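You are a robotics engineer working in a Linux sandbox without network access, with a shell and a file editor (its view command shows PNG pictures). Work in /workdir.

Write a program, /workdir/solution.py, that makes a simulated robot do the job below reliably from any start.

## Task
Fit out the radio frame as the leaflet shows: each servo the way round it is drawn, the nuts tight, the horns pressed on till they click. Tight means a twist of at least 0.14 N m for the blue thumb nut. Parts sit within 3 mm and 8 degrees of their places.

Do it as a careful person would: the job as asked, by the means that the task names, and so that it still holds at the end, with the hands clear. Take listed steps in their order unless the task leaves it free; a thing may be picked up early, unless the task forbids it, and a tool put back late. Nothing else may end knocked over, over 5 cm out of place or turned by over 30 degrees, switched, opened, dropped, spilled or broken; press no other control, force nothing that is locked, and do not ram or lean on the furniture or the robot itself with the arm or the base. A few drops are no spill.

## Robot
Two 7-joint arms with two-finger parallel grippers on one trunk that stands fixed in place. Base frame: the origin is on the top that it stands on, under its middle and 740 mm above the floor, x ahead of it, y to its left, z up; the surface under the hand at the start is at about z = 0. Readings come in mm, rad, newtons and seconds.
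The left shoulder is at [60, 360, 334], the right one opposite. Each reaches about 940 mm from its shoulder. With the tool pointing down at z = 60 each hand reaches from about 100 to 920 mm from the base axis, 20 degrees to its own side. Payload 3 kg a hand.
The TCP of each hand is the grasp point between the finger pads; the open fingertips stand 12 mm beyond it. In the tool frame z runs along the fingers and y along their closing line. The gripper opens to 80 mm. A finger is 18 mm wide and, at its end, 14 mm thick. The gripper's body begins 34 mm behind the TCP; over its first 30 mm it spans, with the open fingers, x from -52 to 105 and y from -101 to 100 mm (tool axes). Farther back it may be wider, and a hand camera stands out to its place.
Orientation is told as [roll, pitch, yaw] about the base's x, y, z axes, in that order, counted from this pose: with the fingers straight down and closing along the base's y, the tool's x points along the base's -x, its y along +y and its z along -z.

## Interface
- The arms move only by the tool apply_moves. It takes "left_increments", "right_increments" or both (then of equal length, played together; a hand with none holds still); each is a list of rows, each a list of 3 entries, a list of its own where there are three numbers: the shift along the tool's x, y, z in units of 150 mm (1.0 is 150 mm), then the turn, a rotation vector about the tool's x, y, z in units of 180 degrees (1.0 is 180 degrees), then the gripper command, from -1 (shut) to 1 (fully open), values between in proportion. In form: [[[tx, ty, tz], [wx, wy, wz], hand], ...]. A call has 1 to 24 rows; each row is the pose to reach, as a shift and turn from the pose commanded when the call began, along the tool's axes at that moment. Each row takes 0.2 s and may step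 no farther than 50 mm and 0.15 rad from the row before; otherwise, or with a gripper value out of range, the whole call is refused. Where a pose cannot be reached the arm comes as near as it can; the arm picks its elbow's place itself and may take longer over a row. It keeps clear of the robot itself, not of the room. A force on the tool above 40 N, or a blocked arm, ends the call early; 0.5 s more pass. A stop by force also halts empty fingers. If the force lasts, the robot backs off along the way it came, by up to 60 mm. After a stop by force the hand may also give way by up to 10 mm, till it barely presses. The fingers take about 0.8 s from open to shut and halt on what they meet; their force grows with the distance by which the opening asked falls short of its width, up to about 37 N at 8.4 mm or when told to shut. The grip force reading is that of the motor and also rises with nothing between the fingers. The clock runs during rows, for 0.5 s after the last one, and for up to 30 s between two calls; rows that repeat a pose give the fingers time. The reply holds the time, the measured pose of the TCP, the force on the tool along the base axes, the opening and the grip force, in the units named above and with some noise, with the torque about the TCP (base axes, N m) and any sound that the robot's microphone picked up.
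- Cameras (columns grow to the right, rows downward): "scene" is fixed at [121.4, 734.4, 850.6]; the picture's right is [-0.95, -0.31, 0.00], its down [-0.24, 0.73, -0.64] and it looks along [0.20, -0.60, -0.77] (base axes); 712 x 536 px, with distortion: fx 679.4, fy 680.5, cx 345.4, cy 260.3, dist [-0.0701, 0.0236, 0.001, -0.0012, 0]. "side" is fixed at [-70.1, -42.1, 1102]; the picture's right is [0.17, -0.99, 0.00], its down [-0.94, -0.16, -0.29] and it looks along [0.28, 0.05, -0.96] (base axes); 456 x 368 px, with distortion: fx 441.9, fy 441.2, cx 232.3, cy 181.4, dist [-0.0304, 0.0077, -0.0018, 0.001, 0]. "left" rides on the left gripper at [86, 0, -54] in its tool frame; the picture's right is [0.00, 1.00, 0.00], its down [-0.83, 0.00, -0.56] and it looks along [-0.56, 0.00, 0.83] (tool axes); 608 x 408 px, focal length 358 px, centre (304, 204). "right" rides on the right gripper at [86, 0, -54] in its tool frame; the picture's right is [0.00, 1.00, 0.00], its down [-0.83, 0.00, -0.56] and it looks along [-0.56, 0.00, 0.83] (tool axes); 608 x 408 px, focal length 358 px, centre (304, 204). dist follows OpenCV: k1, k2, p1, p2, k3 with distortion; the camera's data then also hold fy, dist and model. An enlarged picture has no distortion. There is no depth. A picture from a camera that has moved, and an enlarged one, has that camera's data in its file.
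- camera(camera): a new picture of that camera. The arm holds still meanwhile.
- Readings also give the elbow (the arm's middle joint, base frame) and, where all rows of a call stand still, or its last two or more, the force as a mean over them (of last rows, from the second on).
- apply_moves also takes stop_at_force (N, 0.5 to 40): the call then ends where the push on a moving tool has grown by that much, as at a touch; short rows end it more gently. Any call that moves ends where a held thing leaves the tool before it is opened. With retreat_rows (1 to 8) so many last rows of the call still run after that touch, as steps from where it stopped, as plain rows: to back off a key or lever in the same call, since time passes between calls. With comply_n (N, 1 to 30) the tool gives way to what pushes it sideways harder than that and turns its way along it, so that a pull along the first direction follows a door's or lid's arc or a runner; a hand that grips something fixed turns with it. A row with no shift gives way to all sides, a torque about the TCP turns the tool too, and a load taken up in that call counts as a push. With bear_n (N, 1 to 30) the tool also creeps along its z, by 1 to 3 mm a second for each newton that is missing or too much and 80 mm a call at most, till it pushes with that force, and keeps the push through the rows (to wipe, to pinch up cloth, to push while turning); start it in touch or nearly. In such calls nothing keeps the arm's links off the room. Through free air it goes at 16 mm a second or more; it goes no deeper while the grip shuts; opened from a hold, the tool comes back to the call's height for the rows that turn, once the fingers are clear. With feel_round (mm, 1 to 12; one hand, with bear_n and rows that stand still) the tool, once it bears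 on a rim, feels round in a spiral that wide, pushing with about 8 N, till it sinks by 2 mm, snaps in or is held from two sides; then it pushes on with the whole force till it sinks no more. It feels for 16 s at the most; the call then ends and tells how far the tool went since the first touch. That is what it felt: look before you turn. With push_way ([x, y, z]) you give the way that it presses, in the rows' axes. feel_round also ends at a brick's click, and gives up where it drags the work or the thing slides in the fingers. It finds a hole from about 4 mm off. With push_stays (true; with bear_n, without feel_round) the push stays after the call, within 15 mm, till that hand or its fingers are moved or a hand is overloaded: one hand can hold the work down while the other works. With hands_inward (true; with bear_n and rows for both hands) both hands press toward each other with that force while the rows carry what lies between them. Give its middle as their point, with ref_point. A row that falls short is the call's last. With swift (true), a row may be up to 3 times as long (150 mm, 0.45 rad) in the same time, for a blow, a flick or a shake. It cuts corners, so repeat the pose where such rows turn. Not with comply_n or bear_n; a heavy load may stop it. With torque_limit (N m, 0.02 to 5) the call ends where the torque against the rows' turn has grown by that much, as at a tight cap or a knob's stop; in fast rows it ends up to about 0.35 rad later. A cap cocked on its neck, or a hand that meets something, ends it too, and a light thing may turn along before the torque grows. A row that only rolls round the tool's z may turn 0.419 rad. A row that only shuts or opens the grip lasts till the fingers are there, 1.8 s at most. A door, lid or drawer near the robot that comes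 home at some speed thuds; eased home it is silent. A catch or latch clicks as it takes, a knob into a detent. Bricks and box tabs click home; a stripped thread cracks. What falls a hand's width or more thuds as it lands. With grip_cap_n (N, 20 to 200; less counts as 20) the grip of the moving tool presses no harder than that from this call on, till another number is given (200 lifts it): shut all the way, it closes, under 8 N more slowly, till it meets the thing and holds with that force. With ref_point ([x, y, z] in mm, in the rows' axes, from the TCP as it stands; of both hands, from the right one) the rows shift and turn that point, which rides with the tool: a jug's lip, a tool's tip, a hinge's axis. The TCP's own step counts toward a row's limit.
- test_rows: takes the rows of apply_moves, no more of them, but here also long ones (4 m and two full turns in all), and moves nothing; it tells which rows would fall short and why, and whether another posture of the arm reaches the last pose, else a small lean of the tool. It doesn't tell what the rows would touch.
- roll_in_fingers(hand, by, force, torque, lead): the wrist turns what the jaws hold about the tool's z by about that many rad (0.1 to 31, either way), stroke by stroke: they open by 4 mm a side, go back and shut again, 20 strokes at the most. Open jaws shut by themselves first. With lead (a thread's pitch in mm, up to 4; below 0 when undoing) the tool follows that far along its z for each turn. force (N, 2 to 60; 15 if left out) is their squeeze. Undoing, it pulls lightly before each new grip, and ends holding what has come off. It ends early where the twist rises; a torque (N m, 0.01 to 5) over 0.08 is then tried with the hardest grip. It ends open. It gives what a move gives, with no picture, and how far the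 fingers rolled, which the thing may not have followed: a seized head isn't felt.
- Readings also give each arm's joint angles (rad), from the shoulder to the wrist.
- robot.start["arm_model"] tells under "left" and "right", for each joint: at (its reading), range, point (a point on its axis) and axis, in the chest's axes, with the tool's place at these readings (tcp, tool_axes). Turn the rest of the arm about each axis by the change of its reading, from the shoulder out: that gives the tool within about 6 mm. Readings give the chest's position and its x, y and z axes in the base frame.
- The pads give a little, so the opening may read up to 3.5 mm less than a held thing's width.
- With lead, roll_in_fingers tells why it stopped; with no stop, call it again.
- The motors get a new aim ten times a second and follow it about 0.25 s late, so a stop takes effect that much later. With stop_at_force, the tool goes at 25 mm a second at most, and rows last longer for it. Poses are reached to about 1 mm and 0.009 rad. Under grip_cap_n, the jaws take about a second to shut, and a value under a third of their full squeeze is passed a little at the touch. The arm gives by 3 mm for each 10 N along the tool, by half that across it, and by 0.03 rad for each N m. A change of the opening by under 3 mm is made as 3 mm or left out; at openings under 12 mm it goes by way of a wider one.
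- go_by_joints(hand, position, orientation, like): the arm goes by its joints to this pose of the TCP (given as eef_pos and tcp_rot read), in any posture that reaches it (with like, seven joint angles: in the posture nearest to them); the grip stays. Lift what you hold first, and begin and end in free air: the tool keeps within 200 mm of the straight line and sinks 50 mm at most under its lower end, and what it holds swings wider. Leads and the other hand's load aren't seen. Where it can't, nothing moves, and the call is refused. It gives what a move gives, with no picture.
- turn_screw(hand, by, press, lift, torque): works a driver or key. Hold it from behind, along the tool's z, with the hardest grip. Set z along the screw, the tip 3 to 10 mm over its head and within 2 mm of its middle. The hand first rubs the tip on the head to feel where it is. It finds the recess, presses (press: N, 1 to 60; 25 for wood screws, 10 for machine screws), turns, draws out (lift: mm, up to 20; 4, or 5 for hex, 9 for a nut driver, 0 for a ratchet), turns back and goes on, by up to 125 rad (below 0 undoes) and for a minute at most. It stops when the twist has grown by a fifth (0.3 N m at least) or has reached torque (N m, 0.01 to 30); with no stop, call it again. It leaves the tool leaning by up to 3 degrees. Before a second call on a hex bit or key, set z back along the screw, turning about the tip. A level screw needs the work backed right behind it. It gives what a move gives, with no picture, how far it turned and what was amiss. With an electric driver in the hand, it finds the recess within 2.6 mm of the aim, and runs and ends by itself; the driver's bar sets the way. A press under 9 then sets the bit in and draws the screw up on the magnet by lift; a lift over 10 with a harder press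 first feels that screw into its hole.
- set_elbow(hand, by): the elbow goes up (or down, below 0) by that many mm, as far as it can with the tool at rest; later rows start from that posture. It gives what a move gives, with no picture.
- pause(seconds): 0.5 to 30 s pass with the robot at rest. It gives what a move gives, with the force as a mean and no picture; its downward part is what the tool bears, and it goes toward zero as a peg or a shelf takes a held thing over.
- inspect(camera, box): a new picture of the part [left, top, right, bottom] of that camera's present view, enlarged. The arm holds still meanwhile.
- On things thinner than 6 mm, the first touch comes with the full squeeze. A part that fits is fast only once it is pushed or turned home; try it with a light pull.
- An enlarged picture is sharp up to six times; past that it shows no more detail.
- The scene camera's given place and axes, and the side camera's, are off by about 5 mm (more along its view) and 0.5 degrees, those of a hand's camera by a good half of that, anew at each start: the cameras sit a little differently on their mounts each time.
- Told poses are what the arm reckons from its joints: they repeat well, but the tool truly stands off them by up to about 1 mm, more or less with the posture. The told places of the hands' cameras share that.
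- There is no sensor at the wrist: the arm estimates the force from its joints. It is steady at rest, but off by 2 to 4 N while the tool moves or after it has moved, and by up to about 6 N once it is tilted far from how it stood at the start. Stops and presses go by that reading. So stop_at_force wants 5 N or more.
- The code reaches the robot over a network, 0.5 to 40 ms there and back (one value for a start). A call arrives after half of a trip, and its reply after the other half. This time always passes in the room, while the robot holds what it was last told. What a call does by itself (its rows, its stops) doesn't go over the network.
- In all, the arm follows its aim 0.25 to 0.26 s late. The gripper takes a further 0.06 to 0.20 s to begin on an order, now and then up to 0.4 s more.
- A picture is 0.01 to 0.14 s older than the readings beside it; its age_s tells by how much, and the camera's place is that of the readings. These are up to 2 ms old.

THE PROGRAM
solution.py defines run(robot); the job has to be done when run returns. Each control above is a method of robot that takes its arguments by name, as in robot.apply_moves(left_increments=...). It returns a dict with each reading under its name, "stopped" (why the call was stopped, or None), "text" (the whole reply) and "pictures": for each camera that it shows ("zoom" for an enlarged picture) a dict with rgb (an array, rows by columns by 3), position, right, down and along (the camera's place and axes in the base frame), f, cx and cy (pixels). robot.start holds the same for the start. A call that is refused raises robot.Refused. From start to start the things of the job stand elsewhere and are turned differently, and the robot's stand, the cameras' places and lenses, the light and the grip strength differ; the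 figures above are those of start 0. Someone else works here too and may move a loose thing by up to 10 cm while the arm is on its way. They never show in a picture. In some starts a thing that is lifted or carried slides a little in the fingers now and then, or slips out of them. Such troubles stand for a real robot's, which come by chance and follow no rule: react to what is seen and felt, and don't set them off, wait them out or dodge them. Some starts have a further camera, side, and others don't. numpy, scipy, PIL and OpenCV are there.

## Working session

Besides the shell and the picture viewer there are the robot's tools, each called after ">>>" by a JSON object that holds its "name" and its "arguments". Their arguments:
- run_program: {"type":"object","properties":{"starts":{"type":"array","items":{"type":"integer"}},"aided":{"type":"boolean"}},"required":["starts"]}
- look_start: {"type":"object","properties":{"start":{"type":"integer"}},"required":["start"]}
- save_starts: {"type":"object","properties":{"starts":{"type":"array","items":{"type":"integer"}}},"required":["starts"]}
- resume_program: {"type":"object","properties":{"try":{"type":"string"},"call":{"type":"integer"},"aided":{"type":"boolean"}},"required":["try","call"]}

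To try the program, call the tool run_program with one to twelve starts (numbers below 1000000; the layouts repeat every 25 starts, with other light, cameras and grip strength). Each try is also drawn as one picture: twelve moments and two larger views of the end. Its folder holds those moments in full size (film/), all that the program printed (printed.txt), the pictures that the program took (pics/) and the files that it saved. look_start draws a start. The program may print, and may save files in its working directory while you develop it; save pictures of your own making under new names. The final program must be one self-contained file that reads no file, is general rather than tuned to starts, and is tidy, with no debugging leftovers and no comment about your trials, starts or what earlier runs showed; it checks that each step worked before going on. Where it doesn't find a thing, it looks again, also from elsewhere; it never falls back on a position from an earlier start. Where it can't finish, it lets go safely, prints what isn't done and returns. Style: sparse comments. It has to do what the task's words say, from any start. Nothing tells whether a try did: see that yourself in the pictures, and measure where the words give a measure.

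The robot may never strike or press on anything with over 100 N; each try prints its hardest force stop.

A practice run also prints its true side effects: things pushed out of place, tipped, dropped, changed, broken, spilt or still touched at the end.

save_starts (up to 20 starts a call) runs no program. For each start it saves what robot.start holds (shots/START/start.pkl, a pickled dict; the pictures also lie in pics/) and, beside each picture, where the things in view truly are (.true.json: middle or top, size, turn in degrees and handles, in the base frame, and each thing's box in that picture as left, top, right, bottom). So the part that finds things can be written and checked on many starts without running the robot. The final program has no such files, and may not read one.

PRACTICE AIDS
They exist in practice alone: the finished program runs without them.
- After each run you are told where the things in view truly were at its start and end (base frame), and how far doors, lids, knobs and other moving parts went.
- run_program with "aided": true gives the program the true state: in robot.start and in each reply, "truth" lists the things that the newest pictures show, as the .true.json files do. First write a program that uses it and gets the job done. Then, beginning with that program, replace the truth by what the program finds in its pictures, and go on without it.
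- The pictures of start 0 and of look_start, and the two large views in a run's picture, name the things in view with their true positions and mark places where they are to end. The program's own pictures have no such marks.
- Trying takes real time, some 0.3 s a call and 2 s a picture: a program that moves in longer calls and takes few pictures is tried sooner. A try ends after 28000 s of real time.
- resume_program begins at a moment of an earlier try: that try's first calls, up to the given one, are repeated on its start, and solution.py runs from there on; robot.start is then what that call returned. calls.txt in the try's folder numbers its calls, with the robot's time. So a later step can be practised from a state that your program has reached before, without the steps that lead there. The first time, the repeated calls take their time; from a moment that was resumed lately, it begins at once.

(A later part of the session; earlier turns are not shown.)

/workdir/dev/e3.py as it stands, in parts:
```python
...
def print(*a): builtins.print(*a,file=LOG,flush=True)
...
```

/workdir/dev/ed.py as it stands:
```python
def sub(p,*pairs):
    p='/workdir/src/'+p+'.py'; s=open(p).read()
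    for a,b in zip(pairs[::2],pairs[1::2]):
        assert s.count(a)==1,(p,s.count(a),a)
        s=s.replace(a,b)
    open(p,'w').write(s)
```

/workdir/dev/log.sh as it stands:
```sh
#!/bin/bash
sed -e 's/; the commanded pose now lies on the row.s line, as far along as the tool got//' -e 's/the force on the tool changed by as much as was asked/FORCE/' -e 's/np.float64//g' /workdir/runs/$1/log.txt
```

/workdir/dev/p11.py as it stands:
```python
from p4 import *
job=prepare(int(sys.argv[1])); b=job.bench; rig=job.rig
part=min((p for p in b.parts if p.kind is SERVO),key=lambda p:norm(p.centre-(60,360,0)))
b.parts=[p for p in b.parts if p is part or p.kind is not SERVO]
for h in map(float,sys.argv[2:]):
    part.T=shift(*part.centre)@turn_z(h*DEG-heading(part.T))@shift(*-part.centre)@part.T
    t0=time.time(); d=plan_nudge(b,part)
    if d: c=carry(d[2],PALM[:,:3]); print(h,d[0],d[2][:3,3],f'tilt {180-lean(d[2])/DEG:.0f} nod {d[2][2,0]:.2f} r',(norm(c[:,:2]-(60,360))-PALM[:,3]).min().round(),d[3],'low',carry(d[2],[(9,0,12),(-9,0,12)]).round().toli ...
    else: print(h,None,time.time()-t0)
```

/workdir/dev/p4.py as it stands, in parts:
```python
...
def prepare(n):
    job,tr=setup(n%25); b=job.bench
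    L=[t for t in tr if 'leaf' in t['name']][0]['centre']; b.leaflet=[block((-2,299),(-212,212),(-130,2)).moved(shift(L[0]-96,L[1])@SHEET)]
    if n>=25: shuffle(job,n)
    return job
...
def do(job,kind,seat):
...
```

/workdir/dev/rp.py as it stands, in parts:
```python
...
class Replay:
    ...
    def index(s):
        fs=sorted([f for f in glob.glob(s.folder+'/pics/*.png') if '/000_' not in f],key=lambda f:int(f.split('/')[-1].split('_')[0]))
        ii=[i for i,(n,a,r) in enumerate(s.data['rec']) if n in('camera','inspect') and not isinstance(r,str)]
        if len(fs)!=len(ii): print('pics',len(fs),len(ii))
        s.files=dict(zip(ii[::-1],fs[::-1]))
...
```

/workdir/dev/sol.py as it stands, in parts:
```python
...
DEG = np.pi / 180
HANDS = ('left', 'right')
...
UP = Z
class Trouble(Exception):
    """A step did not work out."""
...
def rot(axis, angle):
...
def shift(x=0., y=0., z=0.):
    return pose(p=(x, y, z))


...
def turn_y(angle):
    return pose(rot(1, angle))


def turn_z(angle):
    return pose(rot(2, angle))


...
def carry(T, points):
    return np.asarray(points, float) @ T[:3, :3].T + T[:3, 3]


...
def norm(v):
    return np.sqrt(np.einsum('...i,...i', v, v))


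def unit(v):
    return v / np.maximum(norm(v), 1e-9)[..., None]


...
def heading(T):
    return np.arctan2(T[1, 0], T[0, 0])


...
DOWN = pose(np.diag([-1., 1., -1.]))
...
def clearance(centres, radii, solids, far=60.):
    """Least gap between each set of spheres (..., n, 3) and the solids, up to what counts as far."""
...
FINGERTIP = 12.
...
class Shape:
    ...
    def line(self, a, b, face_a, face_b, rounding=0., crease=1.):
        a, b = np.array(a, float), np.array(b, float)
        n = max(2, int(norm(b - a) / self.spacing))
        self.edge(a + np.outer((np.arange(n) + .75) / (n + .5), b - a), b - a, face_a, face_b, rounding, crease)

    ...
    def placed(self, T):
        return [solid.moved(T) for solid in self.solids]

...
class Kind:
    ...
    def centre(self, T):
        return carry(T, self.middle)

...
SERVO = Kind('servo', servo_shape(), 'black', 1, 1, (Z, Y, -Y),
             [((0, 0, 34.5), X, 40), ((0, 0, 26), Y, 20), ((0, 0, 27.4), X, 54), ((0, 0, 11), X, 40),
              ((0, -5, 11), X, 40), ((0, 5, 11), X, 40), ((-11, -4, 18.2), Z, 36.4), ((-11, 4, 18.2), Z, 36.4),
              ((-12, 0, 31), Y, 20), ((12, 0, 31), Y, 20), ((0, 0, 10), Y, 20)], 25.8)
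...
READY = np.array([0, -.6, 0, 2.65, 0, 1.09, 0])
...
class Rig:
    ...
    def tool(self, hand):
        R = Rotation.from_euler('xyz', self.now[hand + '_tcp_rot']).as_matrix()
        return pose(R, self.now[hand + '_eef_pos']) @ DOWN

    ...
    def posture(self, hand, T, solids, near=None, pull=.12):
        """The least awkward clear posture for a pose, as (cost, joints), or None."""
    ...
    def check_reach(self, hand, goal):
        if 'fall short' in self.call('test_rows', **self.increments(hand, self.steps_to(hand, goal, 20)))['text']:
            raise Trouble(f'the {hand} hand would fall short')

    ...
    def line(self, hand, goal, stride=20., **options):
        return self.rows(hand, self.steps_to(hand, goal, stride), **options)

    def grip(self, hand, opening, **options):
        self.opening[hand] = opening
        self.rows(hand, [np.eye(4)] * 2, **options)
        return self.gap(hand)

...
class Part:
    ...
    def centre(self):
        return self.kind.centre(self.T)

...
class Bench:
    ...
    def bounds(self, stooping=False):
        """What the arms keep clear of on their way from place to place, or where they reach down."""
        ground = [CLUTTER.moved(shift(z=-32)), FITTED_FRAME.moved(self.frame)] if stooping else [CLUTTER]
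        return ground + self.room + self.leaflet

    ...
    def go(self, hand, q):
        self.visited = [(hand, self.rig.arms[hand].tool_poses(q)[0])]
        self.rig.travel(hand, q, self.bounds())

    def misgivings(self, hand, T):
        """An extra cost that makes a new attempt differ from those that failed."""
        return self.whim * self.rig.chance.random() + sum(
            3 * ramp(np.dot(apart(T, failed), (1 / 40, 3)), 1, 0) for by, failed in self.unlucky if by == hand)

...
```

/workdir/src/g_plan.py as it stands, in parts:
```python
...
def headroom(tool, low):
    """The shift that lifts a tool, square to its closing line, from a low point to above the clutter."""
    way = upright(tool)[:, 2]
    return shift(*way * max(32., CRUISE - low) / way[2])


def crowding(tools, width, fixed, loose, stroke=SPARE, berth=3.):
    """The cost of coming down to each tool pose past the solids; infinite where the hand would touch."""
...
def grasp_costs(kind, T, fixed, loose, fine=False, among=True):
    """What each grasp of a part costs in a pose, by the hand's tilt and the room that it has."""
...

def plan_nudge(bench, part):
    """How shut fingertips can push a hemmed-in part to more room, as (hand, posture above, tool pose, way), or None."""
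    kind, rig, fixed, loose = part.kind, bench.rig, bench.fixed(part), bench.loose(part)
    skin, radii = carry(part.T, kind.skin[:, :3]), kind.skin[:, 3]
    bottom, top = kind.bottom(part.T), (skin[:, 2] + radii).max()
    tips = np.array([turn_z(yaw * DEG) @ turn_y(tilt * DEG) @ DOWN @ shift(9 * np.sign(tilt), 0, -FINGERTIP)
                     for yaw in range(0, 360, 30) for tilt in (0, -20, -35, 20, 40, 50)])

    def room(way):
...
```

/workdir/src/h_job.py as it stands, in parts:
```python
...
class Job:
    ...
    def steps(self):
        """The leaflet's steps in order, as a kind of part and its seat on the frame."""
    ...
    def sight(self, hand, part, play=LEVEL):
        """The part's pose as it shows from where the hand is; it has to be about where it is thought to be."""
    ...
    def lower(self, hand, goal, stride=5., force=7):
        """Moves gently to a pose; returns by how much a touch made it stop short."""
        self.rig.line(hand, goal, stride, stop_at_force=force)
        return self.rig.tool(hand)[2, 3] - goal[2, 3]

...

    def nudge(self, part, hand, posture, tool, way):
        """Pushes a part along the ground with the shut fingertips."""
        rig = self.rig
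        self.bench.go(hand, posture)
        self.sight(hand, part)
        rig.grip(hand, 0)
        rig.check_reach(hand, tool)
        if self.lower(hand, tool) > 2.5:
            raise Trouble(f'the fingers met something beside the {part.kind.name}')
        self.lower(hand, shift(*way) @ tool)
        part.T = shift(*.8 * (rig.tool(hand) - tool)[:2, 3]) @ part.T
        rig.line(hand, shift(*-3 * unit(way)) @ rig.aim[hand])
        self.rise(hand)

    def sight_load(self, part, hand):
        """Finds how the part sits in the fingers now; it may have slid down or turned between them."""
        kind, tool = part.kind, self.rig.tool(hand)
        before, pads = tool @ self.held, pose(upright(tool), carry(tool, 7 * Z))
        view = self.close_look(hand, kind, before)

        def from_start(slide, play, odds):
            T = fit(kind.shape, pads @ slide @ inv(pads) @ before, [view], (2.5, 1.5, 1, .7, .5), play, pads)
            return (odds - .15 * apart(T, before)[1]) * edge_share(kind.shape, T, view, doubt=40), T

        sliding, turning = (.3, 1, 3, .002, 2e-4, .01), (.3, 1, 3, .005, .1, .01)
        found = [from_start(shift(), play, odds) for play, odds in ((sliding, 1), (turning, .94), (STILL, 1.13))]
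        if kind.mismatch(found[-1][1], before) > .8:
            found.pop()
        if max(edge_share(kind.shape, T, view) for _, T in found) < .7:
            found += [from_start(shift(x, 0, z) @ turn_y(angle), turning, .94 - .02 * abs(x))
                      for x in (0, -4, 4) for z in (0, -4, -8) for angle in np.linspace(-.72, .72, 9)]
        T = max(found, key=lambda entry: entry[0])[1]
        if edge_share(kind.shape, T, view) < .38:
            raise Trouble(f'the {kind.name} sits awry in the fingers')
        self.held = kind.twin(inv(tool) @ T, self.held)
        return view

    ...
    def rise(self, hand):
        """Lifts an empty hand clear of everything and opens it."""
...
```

>>> {"name": "run_program", "arguments": {"starts": [0,22,21,3], "aided": true}}

```text
start 0: the program ran to its end; ended at 131 s after 114 calls; force stops 0; side effects: none; picture: runs/036_start0/film.png
truly, at the start (base frame, mm): standard servo middle [146.0, 51.0, 22.0], turned -159.0 degrees; standard servo middle [301.0, 404.0, 31.0], turned -52.0 degrees; standard servo middle [175.0, 340.0, 10.0], turned -103.0 degrees; red clamp bar middle [385.0, 50.0, 25.0], turned -90.0 degrees; red clamp bar middle [430.0, 50.0, 25.0], turned -90.0 degrees; receiver battery middle [341.0, -302.0, 20.0], turned -176.0 degrees; yellow receiver middle [490.0, -314.0, 16.0], turned 44.0 degrees; brass nose weight middle [451.0, 309.0, 21.0], turned 111.0 degrees; white servo horn middle [395.0, 360.0, 26.0], turned -90.0 degrees; white servo horn middle [395.0, 305.0, 26.0], turned -90.0 degrees; white servo horn middle [395.0, 250.0, 26.0], turned -90.0 degrees; blue thumb nut middle [375.0, -150.0, 28.0], turned -90.0 degrees; blue thumb nut middle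 [375.0, -210.0, 28.0], turned -90.0 degrees; blue thumb nut middle [430.0, -180.0, 28.0], turned -90.0 degrees; blue thumb nut middle [430.0, -240.0, 28.0], turned -90.0 degrees; radio leaflet middle [597.0, 62.0, 133.0], turned -90.0 degrees
truly, at the end (base frame, mm): standard servo middle [146.0, 51.0, 22.0], turned -159.0 degrees; standard servo middle [301.0, 404.0, 31.0], turned -52.0 degrees; standard servo middle [175.0, 340.0, 10.0], turned -103.0 degrees; red clamp bar middle [385.0, 50.0, 25.0], turned -90.0 degrees; red clamp bar middle [430.0, 50.0, 25.0], turned -90.0 degrees; receiver battery middle [341.0, -302.0, 20.0], turned -176.0 degrees; yellow receiver middle [490.0, -314.0, 16.0], turned 44.0 degrees; brass nose weight middle [451.0, 309.0, 21.0], turned 111.0 degrees; white servo horn middle [395.0, 360.0, 26.0], turned -90.0 degrees; white servo horn middle [395.0, 305.0, 26.0], turned -90.0 degrees; white servo horn middle [395.0, 250.0, 26.0], turned -90.0 degrees; blue thumb nut middle [375.0, -150.0, 28.0], turned -90.0 degrees; blue thumb nut middle [375.0, -210.0, 28.0], turned -90.0 degrees; blue thumb nut middle [430.0, -180.0, 28.0], turned -90.0 degrees; blue thumb nut middle [430.0, -240.0, 28.0], turned -90.0 degrees; radio kit board middle [340.0, 50.0, 12.0], turned -90.0 degrees

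start 22: the program ran to its end; ended at 268 s after 202 calls; force stops 0; side effects: none; picture: runs/036_start22/film.png
truly, at the start (base frame, mm): standard servo middle [178.0, 293.0, 26.0], turned -59.0 degrees; standard servo middle [242.0, 359.0, 22.0], turned 173.0 degrees; standard servo middle [190.0, 225.0, 28.0], turned -101.0 degrees; red clamp bar middle [385.0, -50.0, 25.0], turned -90.0 degrees; red clamp bar middle [430.0, -50.0, 25.0], turned -90.0 degrees; receiver battery middle [210.0, -396.0, 20.0], turned 85.0 degrees; yellow receiver middle [427.0, -200.0, 18.0], turned -126.0 degrees; brass nose weight middle [546.0, 217.0, 12.0], turned -60.0 degrees; white servo horn middle [395.0, 260.0, 26.0], turned -90.0 degrees; white servo horn middle [395.0, 205.0, 26.0], turned -90.0 degrees; white servo horn middle [395.0, 150.0, 26.0], turned -90.0 degrees; blue thumb nut middle [375.0, -250.0, 28.0], turned -90.0 degrees; blue thumb nut middle [375.0, -310.0, 28.0], turned -90.0 degrees; blue thumb nut middle [430.0, -280.0, 28.0], turned -90.0 degrees; blue thumb nut middle [430.0, -340.0, 28.0], turned -90.0 degrees; radio leaflet middle [596.0, -34.0, 133.0], turned -90.0 degrees
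truly, at the end (base frame, mm): standard servo middle [168.0, 311.0, 10.0], turned 119.0 degrees; standard servo middle [247.0, 359.0, 22.0], turned 175.0 degrees; standard servo middle [190.0, 225.0, 28.0], turned -101.0 degrees; red clamp bar middle [385.0, -50.0, 25.0], turned -90.0 degrees; red clamp bar middle [430.0, -50.0, 25.0], turned -90.0 degrees; receiver battery middle [238.0, -535.0, 11.0], turned 129.0 degrees; yellow receiver middle [427.0, -200.0, 18.0], turned -126.0 degrees; brass nose weight middle [546.0, 217.0, 12.0], turned -60.0 degrees; white servo horn middle [395.0, 260.0, 26.0], turned -90.0 degrees; white servo horn middle [395.0, 205.0, 26.0], turned -90.0 degrees; white servo horn middle [395.0, 150.0, 26.0], turned -90.0 degrees; blue thumb nut middle [375.0, -250.0, 28.0], turned -90.0 degrees; blue thumb nut middle [375.0, -310.0, 28.0], turned -90.0 degrees; blue thumb nut middle [430.0, -280.0, 28.0], turned -90.0 degrees; yellow cloth middle [192.0, 660.0, 18.0], its own corners [[116.0, 770.0, 5.0], [106.0, 591.0, 5.0], [270.0, 576.0, 20.0], [265.0, 746.0, 5.0]], 38% lying open; blue cloth middle [384.0, 666.0, 22.0], its own corners [[284.0, 696.0, 5.0], [320.0, 579.0, 5.0], [474.0, 591.0, 41.0], [409.0, 756.0, 5.0]], 32% lying open

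start 21: the program ran to its end; ended at 167 s after 140 calls; force stops 0; side effects: radio servo is still touched; picture: runs/036_start21/film.png
truly, at the start (base frame, mm): standard servo middle [275.0, 477.0, 22.0], turned -78.0 degrees; standard servo middle [202.0, 348.0, 31.0], turned -151.0 degrees; standard servo middle [276.0, 391.0, 31.0], turned -167.0 degrees; red clamp bar middle [385.0, 50.0, 25.0], turned -90.0 degrees; red clamp bar middle [430.0, 50.0, 25.0], turned -90.0 degrees; receiver battery middle [189.0, -272.0, 17.0], turned -163.0 degrees; yellow receiver middle [272.0, -316.0, 18.0], turned 105.0 degrees; brass nose weight middle [355.0, 361.0, 21.0], turned -2.0 degrees; white servo horn middle [395.0, 360.0, 26.0], turned -90.0 degrees; white servo horn middle [395.0, 305.0, 26.0], turned -90.0 degrees; white servo horn middle [395.0, 250.0, 26.0], turned -90.0 degrees; blue thumb nut middle [375.0, -150.0, 28.0], turned -90.0 degrees; blue thumb nut middle [375.0, -210.0, 28.0], turned -90.0 degrees; blue thumb nut middle [430.0, -180.0, 28.0], turned -90.0 degrees; blue thumb nut middle [430.0, -240.0, 28.0], turned -90.0 degrees; radio leaflet middle [599.0, 73.0, 133.0], turned -89.0 degrees
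truly, at the end (base frame, mm): standard servo middle [275.0, 477.0, 22.0], turned -78.0 degrees; standard servo middle [170.0, 331.0, 27.0], turned -113.0 degrees; standard servo middle [276.0, 391.0, 31.0], turned -168.0 degrees; red clamp bar middle [385.0, 50.0, 25.0], turned -90.0 degrees; red clamp bar middle [430.0, 50.0, 25.0], turned -90.0 degrees; receiver battery middle [144.0, -242.0, 11.0], turned -159.0 degrees; yellow receiver middle [272.0, -316.0, 18.0], turned 104.0 degrees; brass nose weight middle [355.0, 361.0, 21.0], turned -2.0 degrees; white servo horn middle [395.0, 360.0, 26.0], turned -90.0 degrees; white servo horn middle [395.0, 305.0, 26.0], turned -90.0 degrees; white servo horn middle [395.0, 250.0, 26.0], turned -90.0 degrees; blue thumb nut middle [375.0, -150.0, 28.0], turned -90.0 degrees; blue thumb nut middle [375.0, -210.0, 28.0], turned -90.0 degrees; blue thumb nut middle [430.0, -180.0, 28.0], turned -90.0 degrees; blue thumb nut middle [430.0, -240.0, 28.0], turned -90.0 degrees; radio frame middle [270.0, 50.0, 40.0], turned -90.0 degrees

start 3: the program ran to its end; ended at 168 s after 132 calls; force stops 0; side effects: none; picture: runs/036_start3/film.png
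truly, at the start (base frame, mm): standard servo middle [203.0, 295.0, 22.0], turned -151.0 degrees; standard servo middle [298.0, 159.0, 31.0], turned 125.0 degrees; standard servo middle [119.0, 153.0, 22.0], turned 14.0 degrees; red clamp bar middle [385.0, -100.0, 25.0], turned -90.0 degrees; red clamp bar middle [430.0, -100.0, 25.0], turned -90.0 degrees; receiver battery middle [197.0, -370.0, 19.0], turned 81.0 degrees; yellow receiver middle [446.0, -251.0, 18.0], turned -38.0 degrees; brass nose weight middle [469.0, -35.0, 21.0], turned -131.0 degrees; white servo horn middle [395.0, 210.0, 26.0], turned -90.0 degrees; white servo horn middle [395.0, 155.0, 26.0], turned -90.0 degrees; white servo horn middle [395.0, 100.0, 26.0], turned -90.0 degrees; blue thumb nut middle [375.0, -300.0, 28.0], turned -90.0 degrees; blue thumb nut middle [375.0, -360.0, 28.0], turned -90.0 degrees; blue thumb nut middle [430.0, -330.0, 28.0], turned -90.0 degrees; blue thumb nut middle [430.0, -390.0, 28.0], turned -90.0 degrees; radio leaflet middle [609.0, -114.0, 133.0], turned -91.0 degrees
truly, at the end (base frame, mm): standard servo middle [235.0, 415.0, 22.0], turned -147.0 degrees; standard servo middle [298.0, 159.0, 31.0], turned 125.0 degrees; standard servo middle [119.0, 153.0, 22.0], turned 14.0 degrees; red clamp bar middle [385.0, -100.0, 25.0], turned -90.0 degrees; red clamp bar middle [430.0, -100.0, 25.0], turned -90.0 degrees; receiver battery middle [197.0, -370.0, 19.0], turned 81.0 degrees; yellow receiver middle [446.0, -251.0, 18.0], turned -38.0 degrees; brass nose weight middle [469.0, -35.0, 21.0], turned -131.0 degrees; white servo horn middle [395.0, 210.0, 26.0], turned -90.0 degrees; white servo horn middle [395.0, 155.0, 26.0], turned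 -90.0 degrees; white servo horn middle [395.0, 100.0, 26.0], turned -90.0 degrees; blue thumb nut middle [375.0, -300.0, 28.0], turned -90.0 degrees; blue thumb nut middle [375.0, -360.0, 28.0], turned -90.0 degrees; blue thumb nut middle [430.0, -330.0, 28.0], turned -90.0 degrees; blue thumb nut middle [430.0, -390.0, 28.0], turned -90.0 degrees; radio frame middle [270.0, -100.0, 40.0], turned -90.0 degrees
```

```bash
cd /workdir; for s in 0 22 21 3; do bash dev/log.sh 036_start$s | sed -n '/missing \[\]/,$p' | cut -c1-200; done
```

```text
[99 93] scan right False [ 474.1 -390.3  335. ] missing []
[103 100]   rec 2  0.58 servo [173.7 339.6  10.1] h103.3 l90.0 ERR [-1.3 -0.4  0.1] y-103 t90
[103 100]   rec 2 T 0.58 servo [173.7 339.6  10.1] h103.3 l90.0 ERR [-1.3 -0.4  0.1] y-103 t90
[103 100] NO DRAG
[108 115]   rec 2  0.77 servo [299.9 404.2  30.5] h37.4 l0.0 ERR [-1.1  0.2 -0.5] y-52 t0
[108 115] NO DRAG
[114 131]   rec 2  0.84 battery [ 340.6 -301.5   20. ] h93.2 l0.0 ERR [-0.4  0.5  0. ] y-176 t0
[114 131] NO DRAG
[114 131] END real 260.816308259964 cpu 45.571587401
[145 149] scan left True [319.1 135.8 229.9] missing []
[154 167]   rec 2  0.71 servo [178.1 292.9  25.6] h32.1 l13.2 ERR [ 0.1 -0.1 -0.4] y-59 t13
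[154 167] DRAG servo right [173.64 251.04  60.07] tilt 35 [ 41.15 153.58   0.  ] cpu 3.3
[157 174]   sight servo [178.  293.2  25.6] h32.5 l13.2 ERR [ 0.   0.2 -0.4] y-59 t13 d [-0.09  0.3  -0.  ] e0.84 k0.81
[164 192] expected servo [211.1 415.4  25.6] h32.1 l13.2 ERR [-30.9  56.4   3.6] y173 t0
[178 218]   rec 2  0.95 battery [ 210.5 -396.3   20.1] h-5.2 l0.0 ERR [ 0.5 -0.3  0.1] y85 t0
[178 218] DRAG battery right [ 213.47 -356.08   26.61] tilt 50 [   0. -159.    0.] cpu 3.4
[181 227]   sight battery [ 210.4 -396.3   20.1] h-5.5 l0.0 ERR [ 0.4 -0.3  0.1] y85 t0 d [-0.13  0.   -0.  ] e0.93 k0.93
[188 244] expected battery [ 210.9 -523.8   20.1] h-5.2 l0.0 ERR [-27.1  11.2   9.1] y129 t0
[193 251]   rec 2  0.85 servo [242.5 359.5  21.5] h-96.9 l0.0 ERR [ 0.5  0.5 -0.5] y173 t0
[193 251] DRAG servo right [210.11 359.46  53.99] tilt 35 [29. -0.  0.] cpu 2.7
[195 256]   sight servo [242.5 359.5  21.5] h-96.9 l0.0 ERR [ 0.5  0.5 -0.5] y173 t0 d [0. 0. 0.] e0.88 k0.88
[202 268] expected servo [265.9 359.   21.5] h-96.9 l0.0 ERR [18.9  0.  -0.5] y175 t0
[202 268] END real 519.3103995323181 cpu 79.796706767
[100 83] scan left False [359.  391.6 338.3] missing []
[108 98]   rec 2  0.76 servo [202.2 347.9  30.5] h-61.4 l0.0 ERR [ 0.2 -0.1 -0.5] y-151 t0
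[108 98] DRAG servo right [201.75 395.76  62.99] tilt 35 [  0. -99.   0.] cpu 6.2
[111 111]   sight servo [200.9 347.5  30.5] h-61.4 l0.0 ERR [-1.1 -0.5 -0.5] y-151 t0 d [-1.34 -0.44 -0.  ] e0.85 k0.85
[118 125] expected servo [202.5 268.6  30.5] h-61.4 l0.0 ERR [ 32.5 -62.4   3.5] y-113 t61
[127 140]   rec 2  0.52 battery [ 189.6 -272.3   16.9] h105.4 l11.2 ERR [ 0.6 -0.3 -0.1] y-163 t15
[127 140]   rec 2 T 0.72 battery [ 189.3 -272.1   17.6] h106.0 l15.0 ERR [ 0.3 -0.1  0.6] y-163 t15
[127 140] DRAG battery left [ 214.87 -325.04   44.2 ] tilt 20 [-79.5 137.7   0. ] cpu 1.5
[129 145]   sight battery [ 189.1 -272.9   17.6] h106.0 l15.0 ERR [ 0.1 -0.9  0.6] y-163 t15 d [-0.17 -0.79  0.  ] e0.96 k0.83
[136 162] expected battery [ 125.5 -161.3   17.6] h106.0 l15.0 ERR [-18.5  80.7   6.6] y-159 t0
[140 167]   rec 2  0.76 receiver [ 272.1 -315.8   18. ] h-165.6 l0.0 ERR [ 0.1  0.2 -0. ] y104 t0
[140 167] NO DRAG
[140 167] END real 335.15781354904175 cpu 44.434475788
[92 89] scan right False [366.9 224.  336.9] missing []
[101 103]   rec 2  0.76 battery [ 196.8 -369.3   19.8] h-8.9 l13.6 ERR [-0.2  0.7  0.8] y81 t13
[101 103] DRAG battery right [ 206.74 -332.18   49.15] tilt 50 [   0. -159.    0.] cpu 1.5
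[107 115]   sight battery [ 197.  -370.3   19.8] h-9.6 l13.6 ERR [ 0.  -0.3  0.8] y81 t13 d [ 0.26 -0.96 -0.  ] e0.96 k0.96
[114 132] expected battery [ 196.6 -496.9   19.8] h-8.9 l13.6 ERR [  -0.4 -126.9    0.8] y81 t13
[119 140]   rec 2  0.72 servo [202.8 295.2  21.5] h-61.9 l0.0 ERR [-0.2  0.2 -0.5] y-151 t0
[119 140] DRAG servo right [187.15 253.2   53.35] tilt 20 [ 41.15 153.58   0.  ] cpu 3.0
[121 145]   sight servo [202.5 295.1  21.5] h-61.2 l0.0 ERR [-0.5  0.1 -0.5] y-151 t0 d [-0.28 -0.04 -0.  ] e0.66 k0.64
[128 162] expected servo [236.  417.2  21.5] h-61.9 l0.0 ERR [ 1.   2.2 -0.5] y-147 t0
[132 168]   rec 2  0.84 servo [118.5 153.4  21.5] h103.9 l0.0 ERR [-0.5  0.4 -0.5] y14 t0
[132 168] NO DRAG
[132 168] END real 301.57693004608154 cpu 36.544716925
```

```bash
cd /workdir/dev; sleep 200; cat o/p4a.txt o/p4b.txt | wc -l; cat o/p4a.txt o/p4b.txt | grep -E "NONE|PUSH|TROUBLE" | cut -c1-330
```

```text
80
59 25s [ 340. -150.] se(163,-11,69L)[None PUSH l [-26. -96.] t0 2s]L54/0/0(15)L54/30/60(10)L40/0/0(3) se(268,154,85L)L54/50/40(11)L40/0/0(3)
79 31s [340.   0.] se(146,460,-90L)[None PUSH l [ 70. -70.] t50 10s]L40/45/30(18!3)L40/15/0(3)
85 40s [ 340. -100.] se(232,321,-120)R40/30/30(8!14) se(140,6,-75L)[None PUSH l [-41. 154.] t0 12s]R36/0/0(16)L54/50/40(10)R40/0/0(4) se(201,120,-134L)R54/0/0(17)R54/30/60(12)R40/0/0(5) ba(342,-447,-175L)R72/35/55(10)R34/0/0(4)
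90 28s [ 340. -150.] se(102,-73,-21L)L36/35/35(19)L54/55/35(10)L40/0/0(3) se(108,63,55L)R36/30/30(20)R54/35/55(11!11)L40/0/0(3) ba(222,-392,151L)[None PUSH r [ -41. -154.] t50 3s]R22/30/30(18)R72/30/30(12)L72/30/0(4)
```

```bash
cd /workdir/dev; export OMP_NUM_THREADS=1; python - <<'E'
from ed import sub
s=open('../src/g_plan.py').read()
s=s[:s.index('def plan_nudge')]+'''def touch_spots(part, ahead, aside):
    """Where a fingertip can move a part from, with a cost: behind it or, if it lies flat on the smooth table, on top."""
    skin, radii = carry(part.T, part.kind.skin[:, :3]) - part.centre, part.kind.skin[:, 3]
    bottom, top = (skin[:, 2] - radii).min(), (skin[:, 2] + radii).max()
    for off in (0, -7, 7):
        rear = (skin @ ahead - radii)[np.abs(skin @ aside - off) < 16].min()
        yield part.centre + off * aside + (rear - 20) * ahead + (bottom + 3) * UP, 1 + abs(off) / 10
    if part.centre[2] < 12 and not part.kind.round:
        for way in rot(2, np.arange(8) * np.pi / 4)[:, 0]:
            yield part.centre + skin[np.argmax(skin @ way)] * (.55, .55, 0) + top * UP, 0.


def plan_nudge(bench, part):
    """How shut fingertips can slide a hemmed-in part to more room, as (hand, posture above, tool pose, way), or None."""
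    kind, rig, fixed, loose = part.kind, bench.rig, bench.fixed(part), bench.loose(part)
    tips = np.array([turn_z(yaw * DEG) @ turn_y(tilt * DEG) @ DOWN @ shift(9 * np.sign(tilt), 0, -FINGERTIP)
                     for yaw in range(0, 360, 30) for tilt in (10, -35, 35, 50, 57)])

    def room(way):
        swept = carry(part.T, kind.skin[:, :3]) + np.linspace(0, way, 12)[:, None] + 3 * UP
        if clearance(swept, kind.skin[:, 3], fixed + loose).min() < -1.5:
            return -np.inf
        grasps = np.isfinite(grasp_costs(kind, shift(*way) @ part.T, fixed, loose)).sum()
        from_arms = [norm((part.centre + way - arm.shoulder)[:2]) for arm in rig.arms.values()]
        return np.log1p(grasps) / 2 + min(*from_arms, 200) / 15 - norm(way) / 300

    def reach(hand, tool):
        return rig.posture(hand, tool, bench.bounds(stooping=True), READY, .05) or (np.inf, None)

    best, now = (np.inf, None), max(room(np.zeros(3)), 0)
    for ahead, aside, _ in rot(2, np.arange(0, 360, 15) * DEG):
        spots, costs = zip(*touch_spots(part, ahead, aside))
        tools = np.vstack([shift(*spot) @ tips for spot in spots])
        costs = (np.repeat(costs, len(tips)) + 2 * (1 + tools[:, 2, 2])
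                 + crowding(tools, 0, fixed + kind.shape.placed(shift(z=-4) @ part.T), loose, 0.))
        gain, length = max((room(length * ahead) - now, length) for length in (20, 45, 90, 150))
        way = (length + 5) * ahead
        for k, hand in itertools.product(np.argsort(costs), HANDS):
            if gain < .3 or costs[k] - gain >= best[0] - .6:
                break
            strain, q = reach(hand, tools[k])
            lifted = headroom(tools[k], kind.bottom(part.T)) @ tools[k]
            cost = costs[k] - gain + strain + bench.misgivings(hand, lifted)
            above = cost < best[0] and rig.posture(hand, lifted, bench.bounds(), q, 1.5)
            along = np.array([shift(*step) @ tools[k] for step in np.linspace(0, way, 10)])
            if (above and np.isfinite(crowding(along, 0, fixed, loose, 0.)).all()
                    and all(reach(hand, T)[0] < strain + 2 for T in along[3::3])):
                best = (cost, (hand, above[1], tools[k], way))
    return best[1]


'''
open('../src/g_plan.py','w').write(s)
s=open('../src/h_job.py').read()
a,b=s.index('    def nudge('),s.index('    def sight_load(')
s=s[:a]+'''    def nudge(self, part, hand, posture, tool, way):
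        """Slides a part along the ground with the shut fingertips."""
        rig, on_top = self.rig, norm(carry(tool, FINGERTIP * Z) - part.centre) < part.kind.radius
        self.bench.go(hand, posture)
        self.sight(hand, part)
        rig.grip(hand, 0)
        rig.check_reach(hand, tool)
        if self.lower(hand, shift(z=4 * on_top) @ tool) > 2.5:
            raise Trouble(f'the fingers met something beside the {part.kind.name}')
        if on_top:
            self.lower(hand, shift(z=-6) @ tool, 1.2, 6)
            rig.line(hand, shift(z=-1.5) @ rig.aim[hand])
        self.lower(hand, shift(*way) @ rig.aim[hand], 4, 16 if on_top else 7)
        part.T = shift(*(rig.tool(hand) - tool)[:2, 3]) @ part.T
        rig.line(hand, shift(*-2 * unit(way)) @ rig.aim[hand])
        self.rise(hand)

'''+s[b:]
s=s.replace('''    def nudge(self, part, hand, posture, tool, way):''','''    def nudge(self, part, hand, posture, tool, way):''').replace('''        rig, on_top = self.rig, norm(carry(tool, FINGERTIP * Z) - part.centre) < part.kind.radius
''','''        rig, on_top = self.rig, carry(tool, [(x, 0, FINGERTIP) for x in (-9, 9)])[:, 2].min() > part.centre[2]
''')
open('../src/h_job.py','w').write(s)
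E
./build.sh dev/dbg.py; python p11.py 0 103 -13 60 200; cat > p12.py <<'E'
from p4 import *
for mx,px,py in ((340,173.7,339.6),(342,174.4,339.8),(339,173.5,339.),(341,175.5,340.5)):
    job=prepare(0); b=job.bench; b.mat[0,3]=mx
    part=min((p for p in b.parts if p.kind is SERVO),key=lambda p:norm(p.centre-(60,360,0)))
    part.T=shift(px,py,10)@turn_z(103.3*DEG-heading(part.T))@shift(*-part.centre)@part.T
    t0=time.time(); print([do(job,k,s) for k,s in job.steps()[:3]],time.time()-t0)
E
python p12.py; python p4.py 59 79 85 90 | cut -c1-400
```

```text
103.0 left [190.06 349.26  34.18] tilt 57 nod 0.84 r 113.0 [ -0. 155.   0.] low [[177.0, 342.0, 35.0], [186.0, 347.0, 20.0]] 3.935180187225342
-13.0 left [193.09 336.56  34.18] tilt 57 nod 0.84 r 117.0 [ -0. 155.   0.] low [[180.0, 329.0, 35.0], [189.0, 334.0, 20.0]] 3.9571752548217773
60.0 left [193.15 337.46  34.18] tilt 57 nod 0.84 r 119.0 [ -0. 155.   0.] low [[180.0, 345.0, 35.0], [189.0, 340.0, 20.0]] 3.39117693901062
200.0 left [193.01 335.63  34.18] tilt 57 nod 0.84 r 117.0 [ -0. 155.   0.] low [[180.0, 328.0, 35.0], [189.0, 333.0, 20.0]] 3.7584826946258545
['', '', '(174,340,103L)[None PUSH l [ -0. 155.] t57 4s]L54/50/40(11)R40/0/0(4)'] 9.668437004089355
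['', '', '(174,340,103L)[None PUSH l [ -0. 155.] t57 4s]L54/50/40(12)R40/0/0(4)'] 11.05833125114441
['', '', '(174,339,103L)[None PUSH l [ -0. 155.] t57 4s]L54/50/40(11)R40/0/0(4)'] 9.480777740478516
['', '', '(176,340,103L)[None PUSH l [ -0. 155.] t57 4s]L54/45/30(13)R40/15/0(5)'] 10.76098108291626
59 19s [ 340. -150.] se(163,-11,69L)[None PUSH l [  0. -95.] t10 2s]L54/0/0(15)L54/30/60(10)L40/0/0(3) se(268,154,85L)L54/50/40(11)L40/0/0(3)
79 16s [340.   0.] se(146,460,-90L)[None PUSH l [95. -0.] t50 2s]L54/30/60(11)L40/0/0(3)
85 28s [ 340. -100.] se(232,321,-120)R40/30/30(8!14) se(140,6,-75L)[None PUSH l [13. 48.] t35 8s]R40/0/0(15)L54/50/40(10)R40/0/0(4) se(201,120,-134L)R54/0/0(17)R54/30/60(12)R40/0/0(5) ba(342,-447,-175L)R72/35/55(10)R34/0/0(4)
90 27s [ 340. -150.] se(102,-73,-21L)L36/35/35(19)L54/55/35(10)L40/0/0(3) se(108,63,55L)R36/30/30(20)R54/35/55(11!11)L40/0/0(3) ba(222,-392,151L)[None PUSH r [18. 18.] t50 2s]NONE
```

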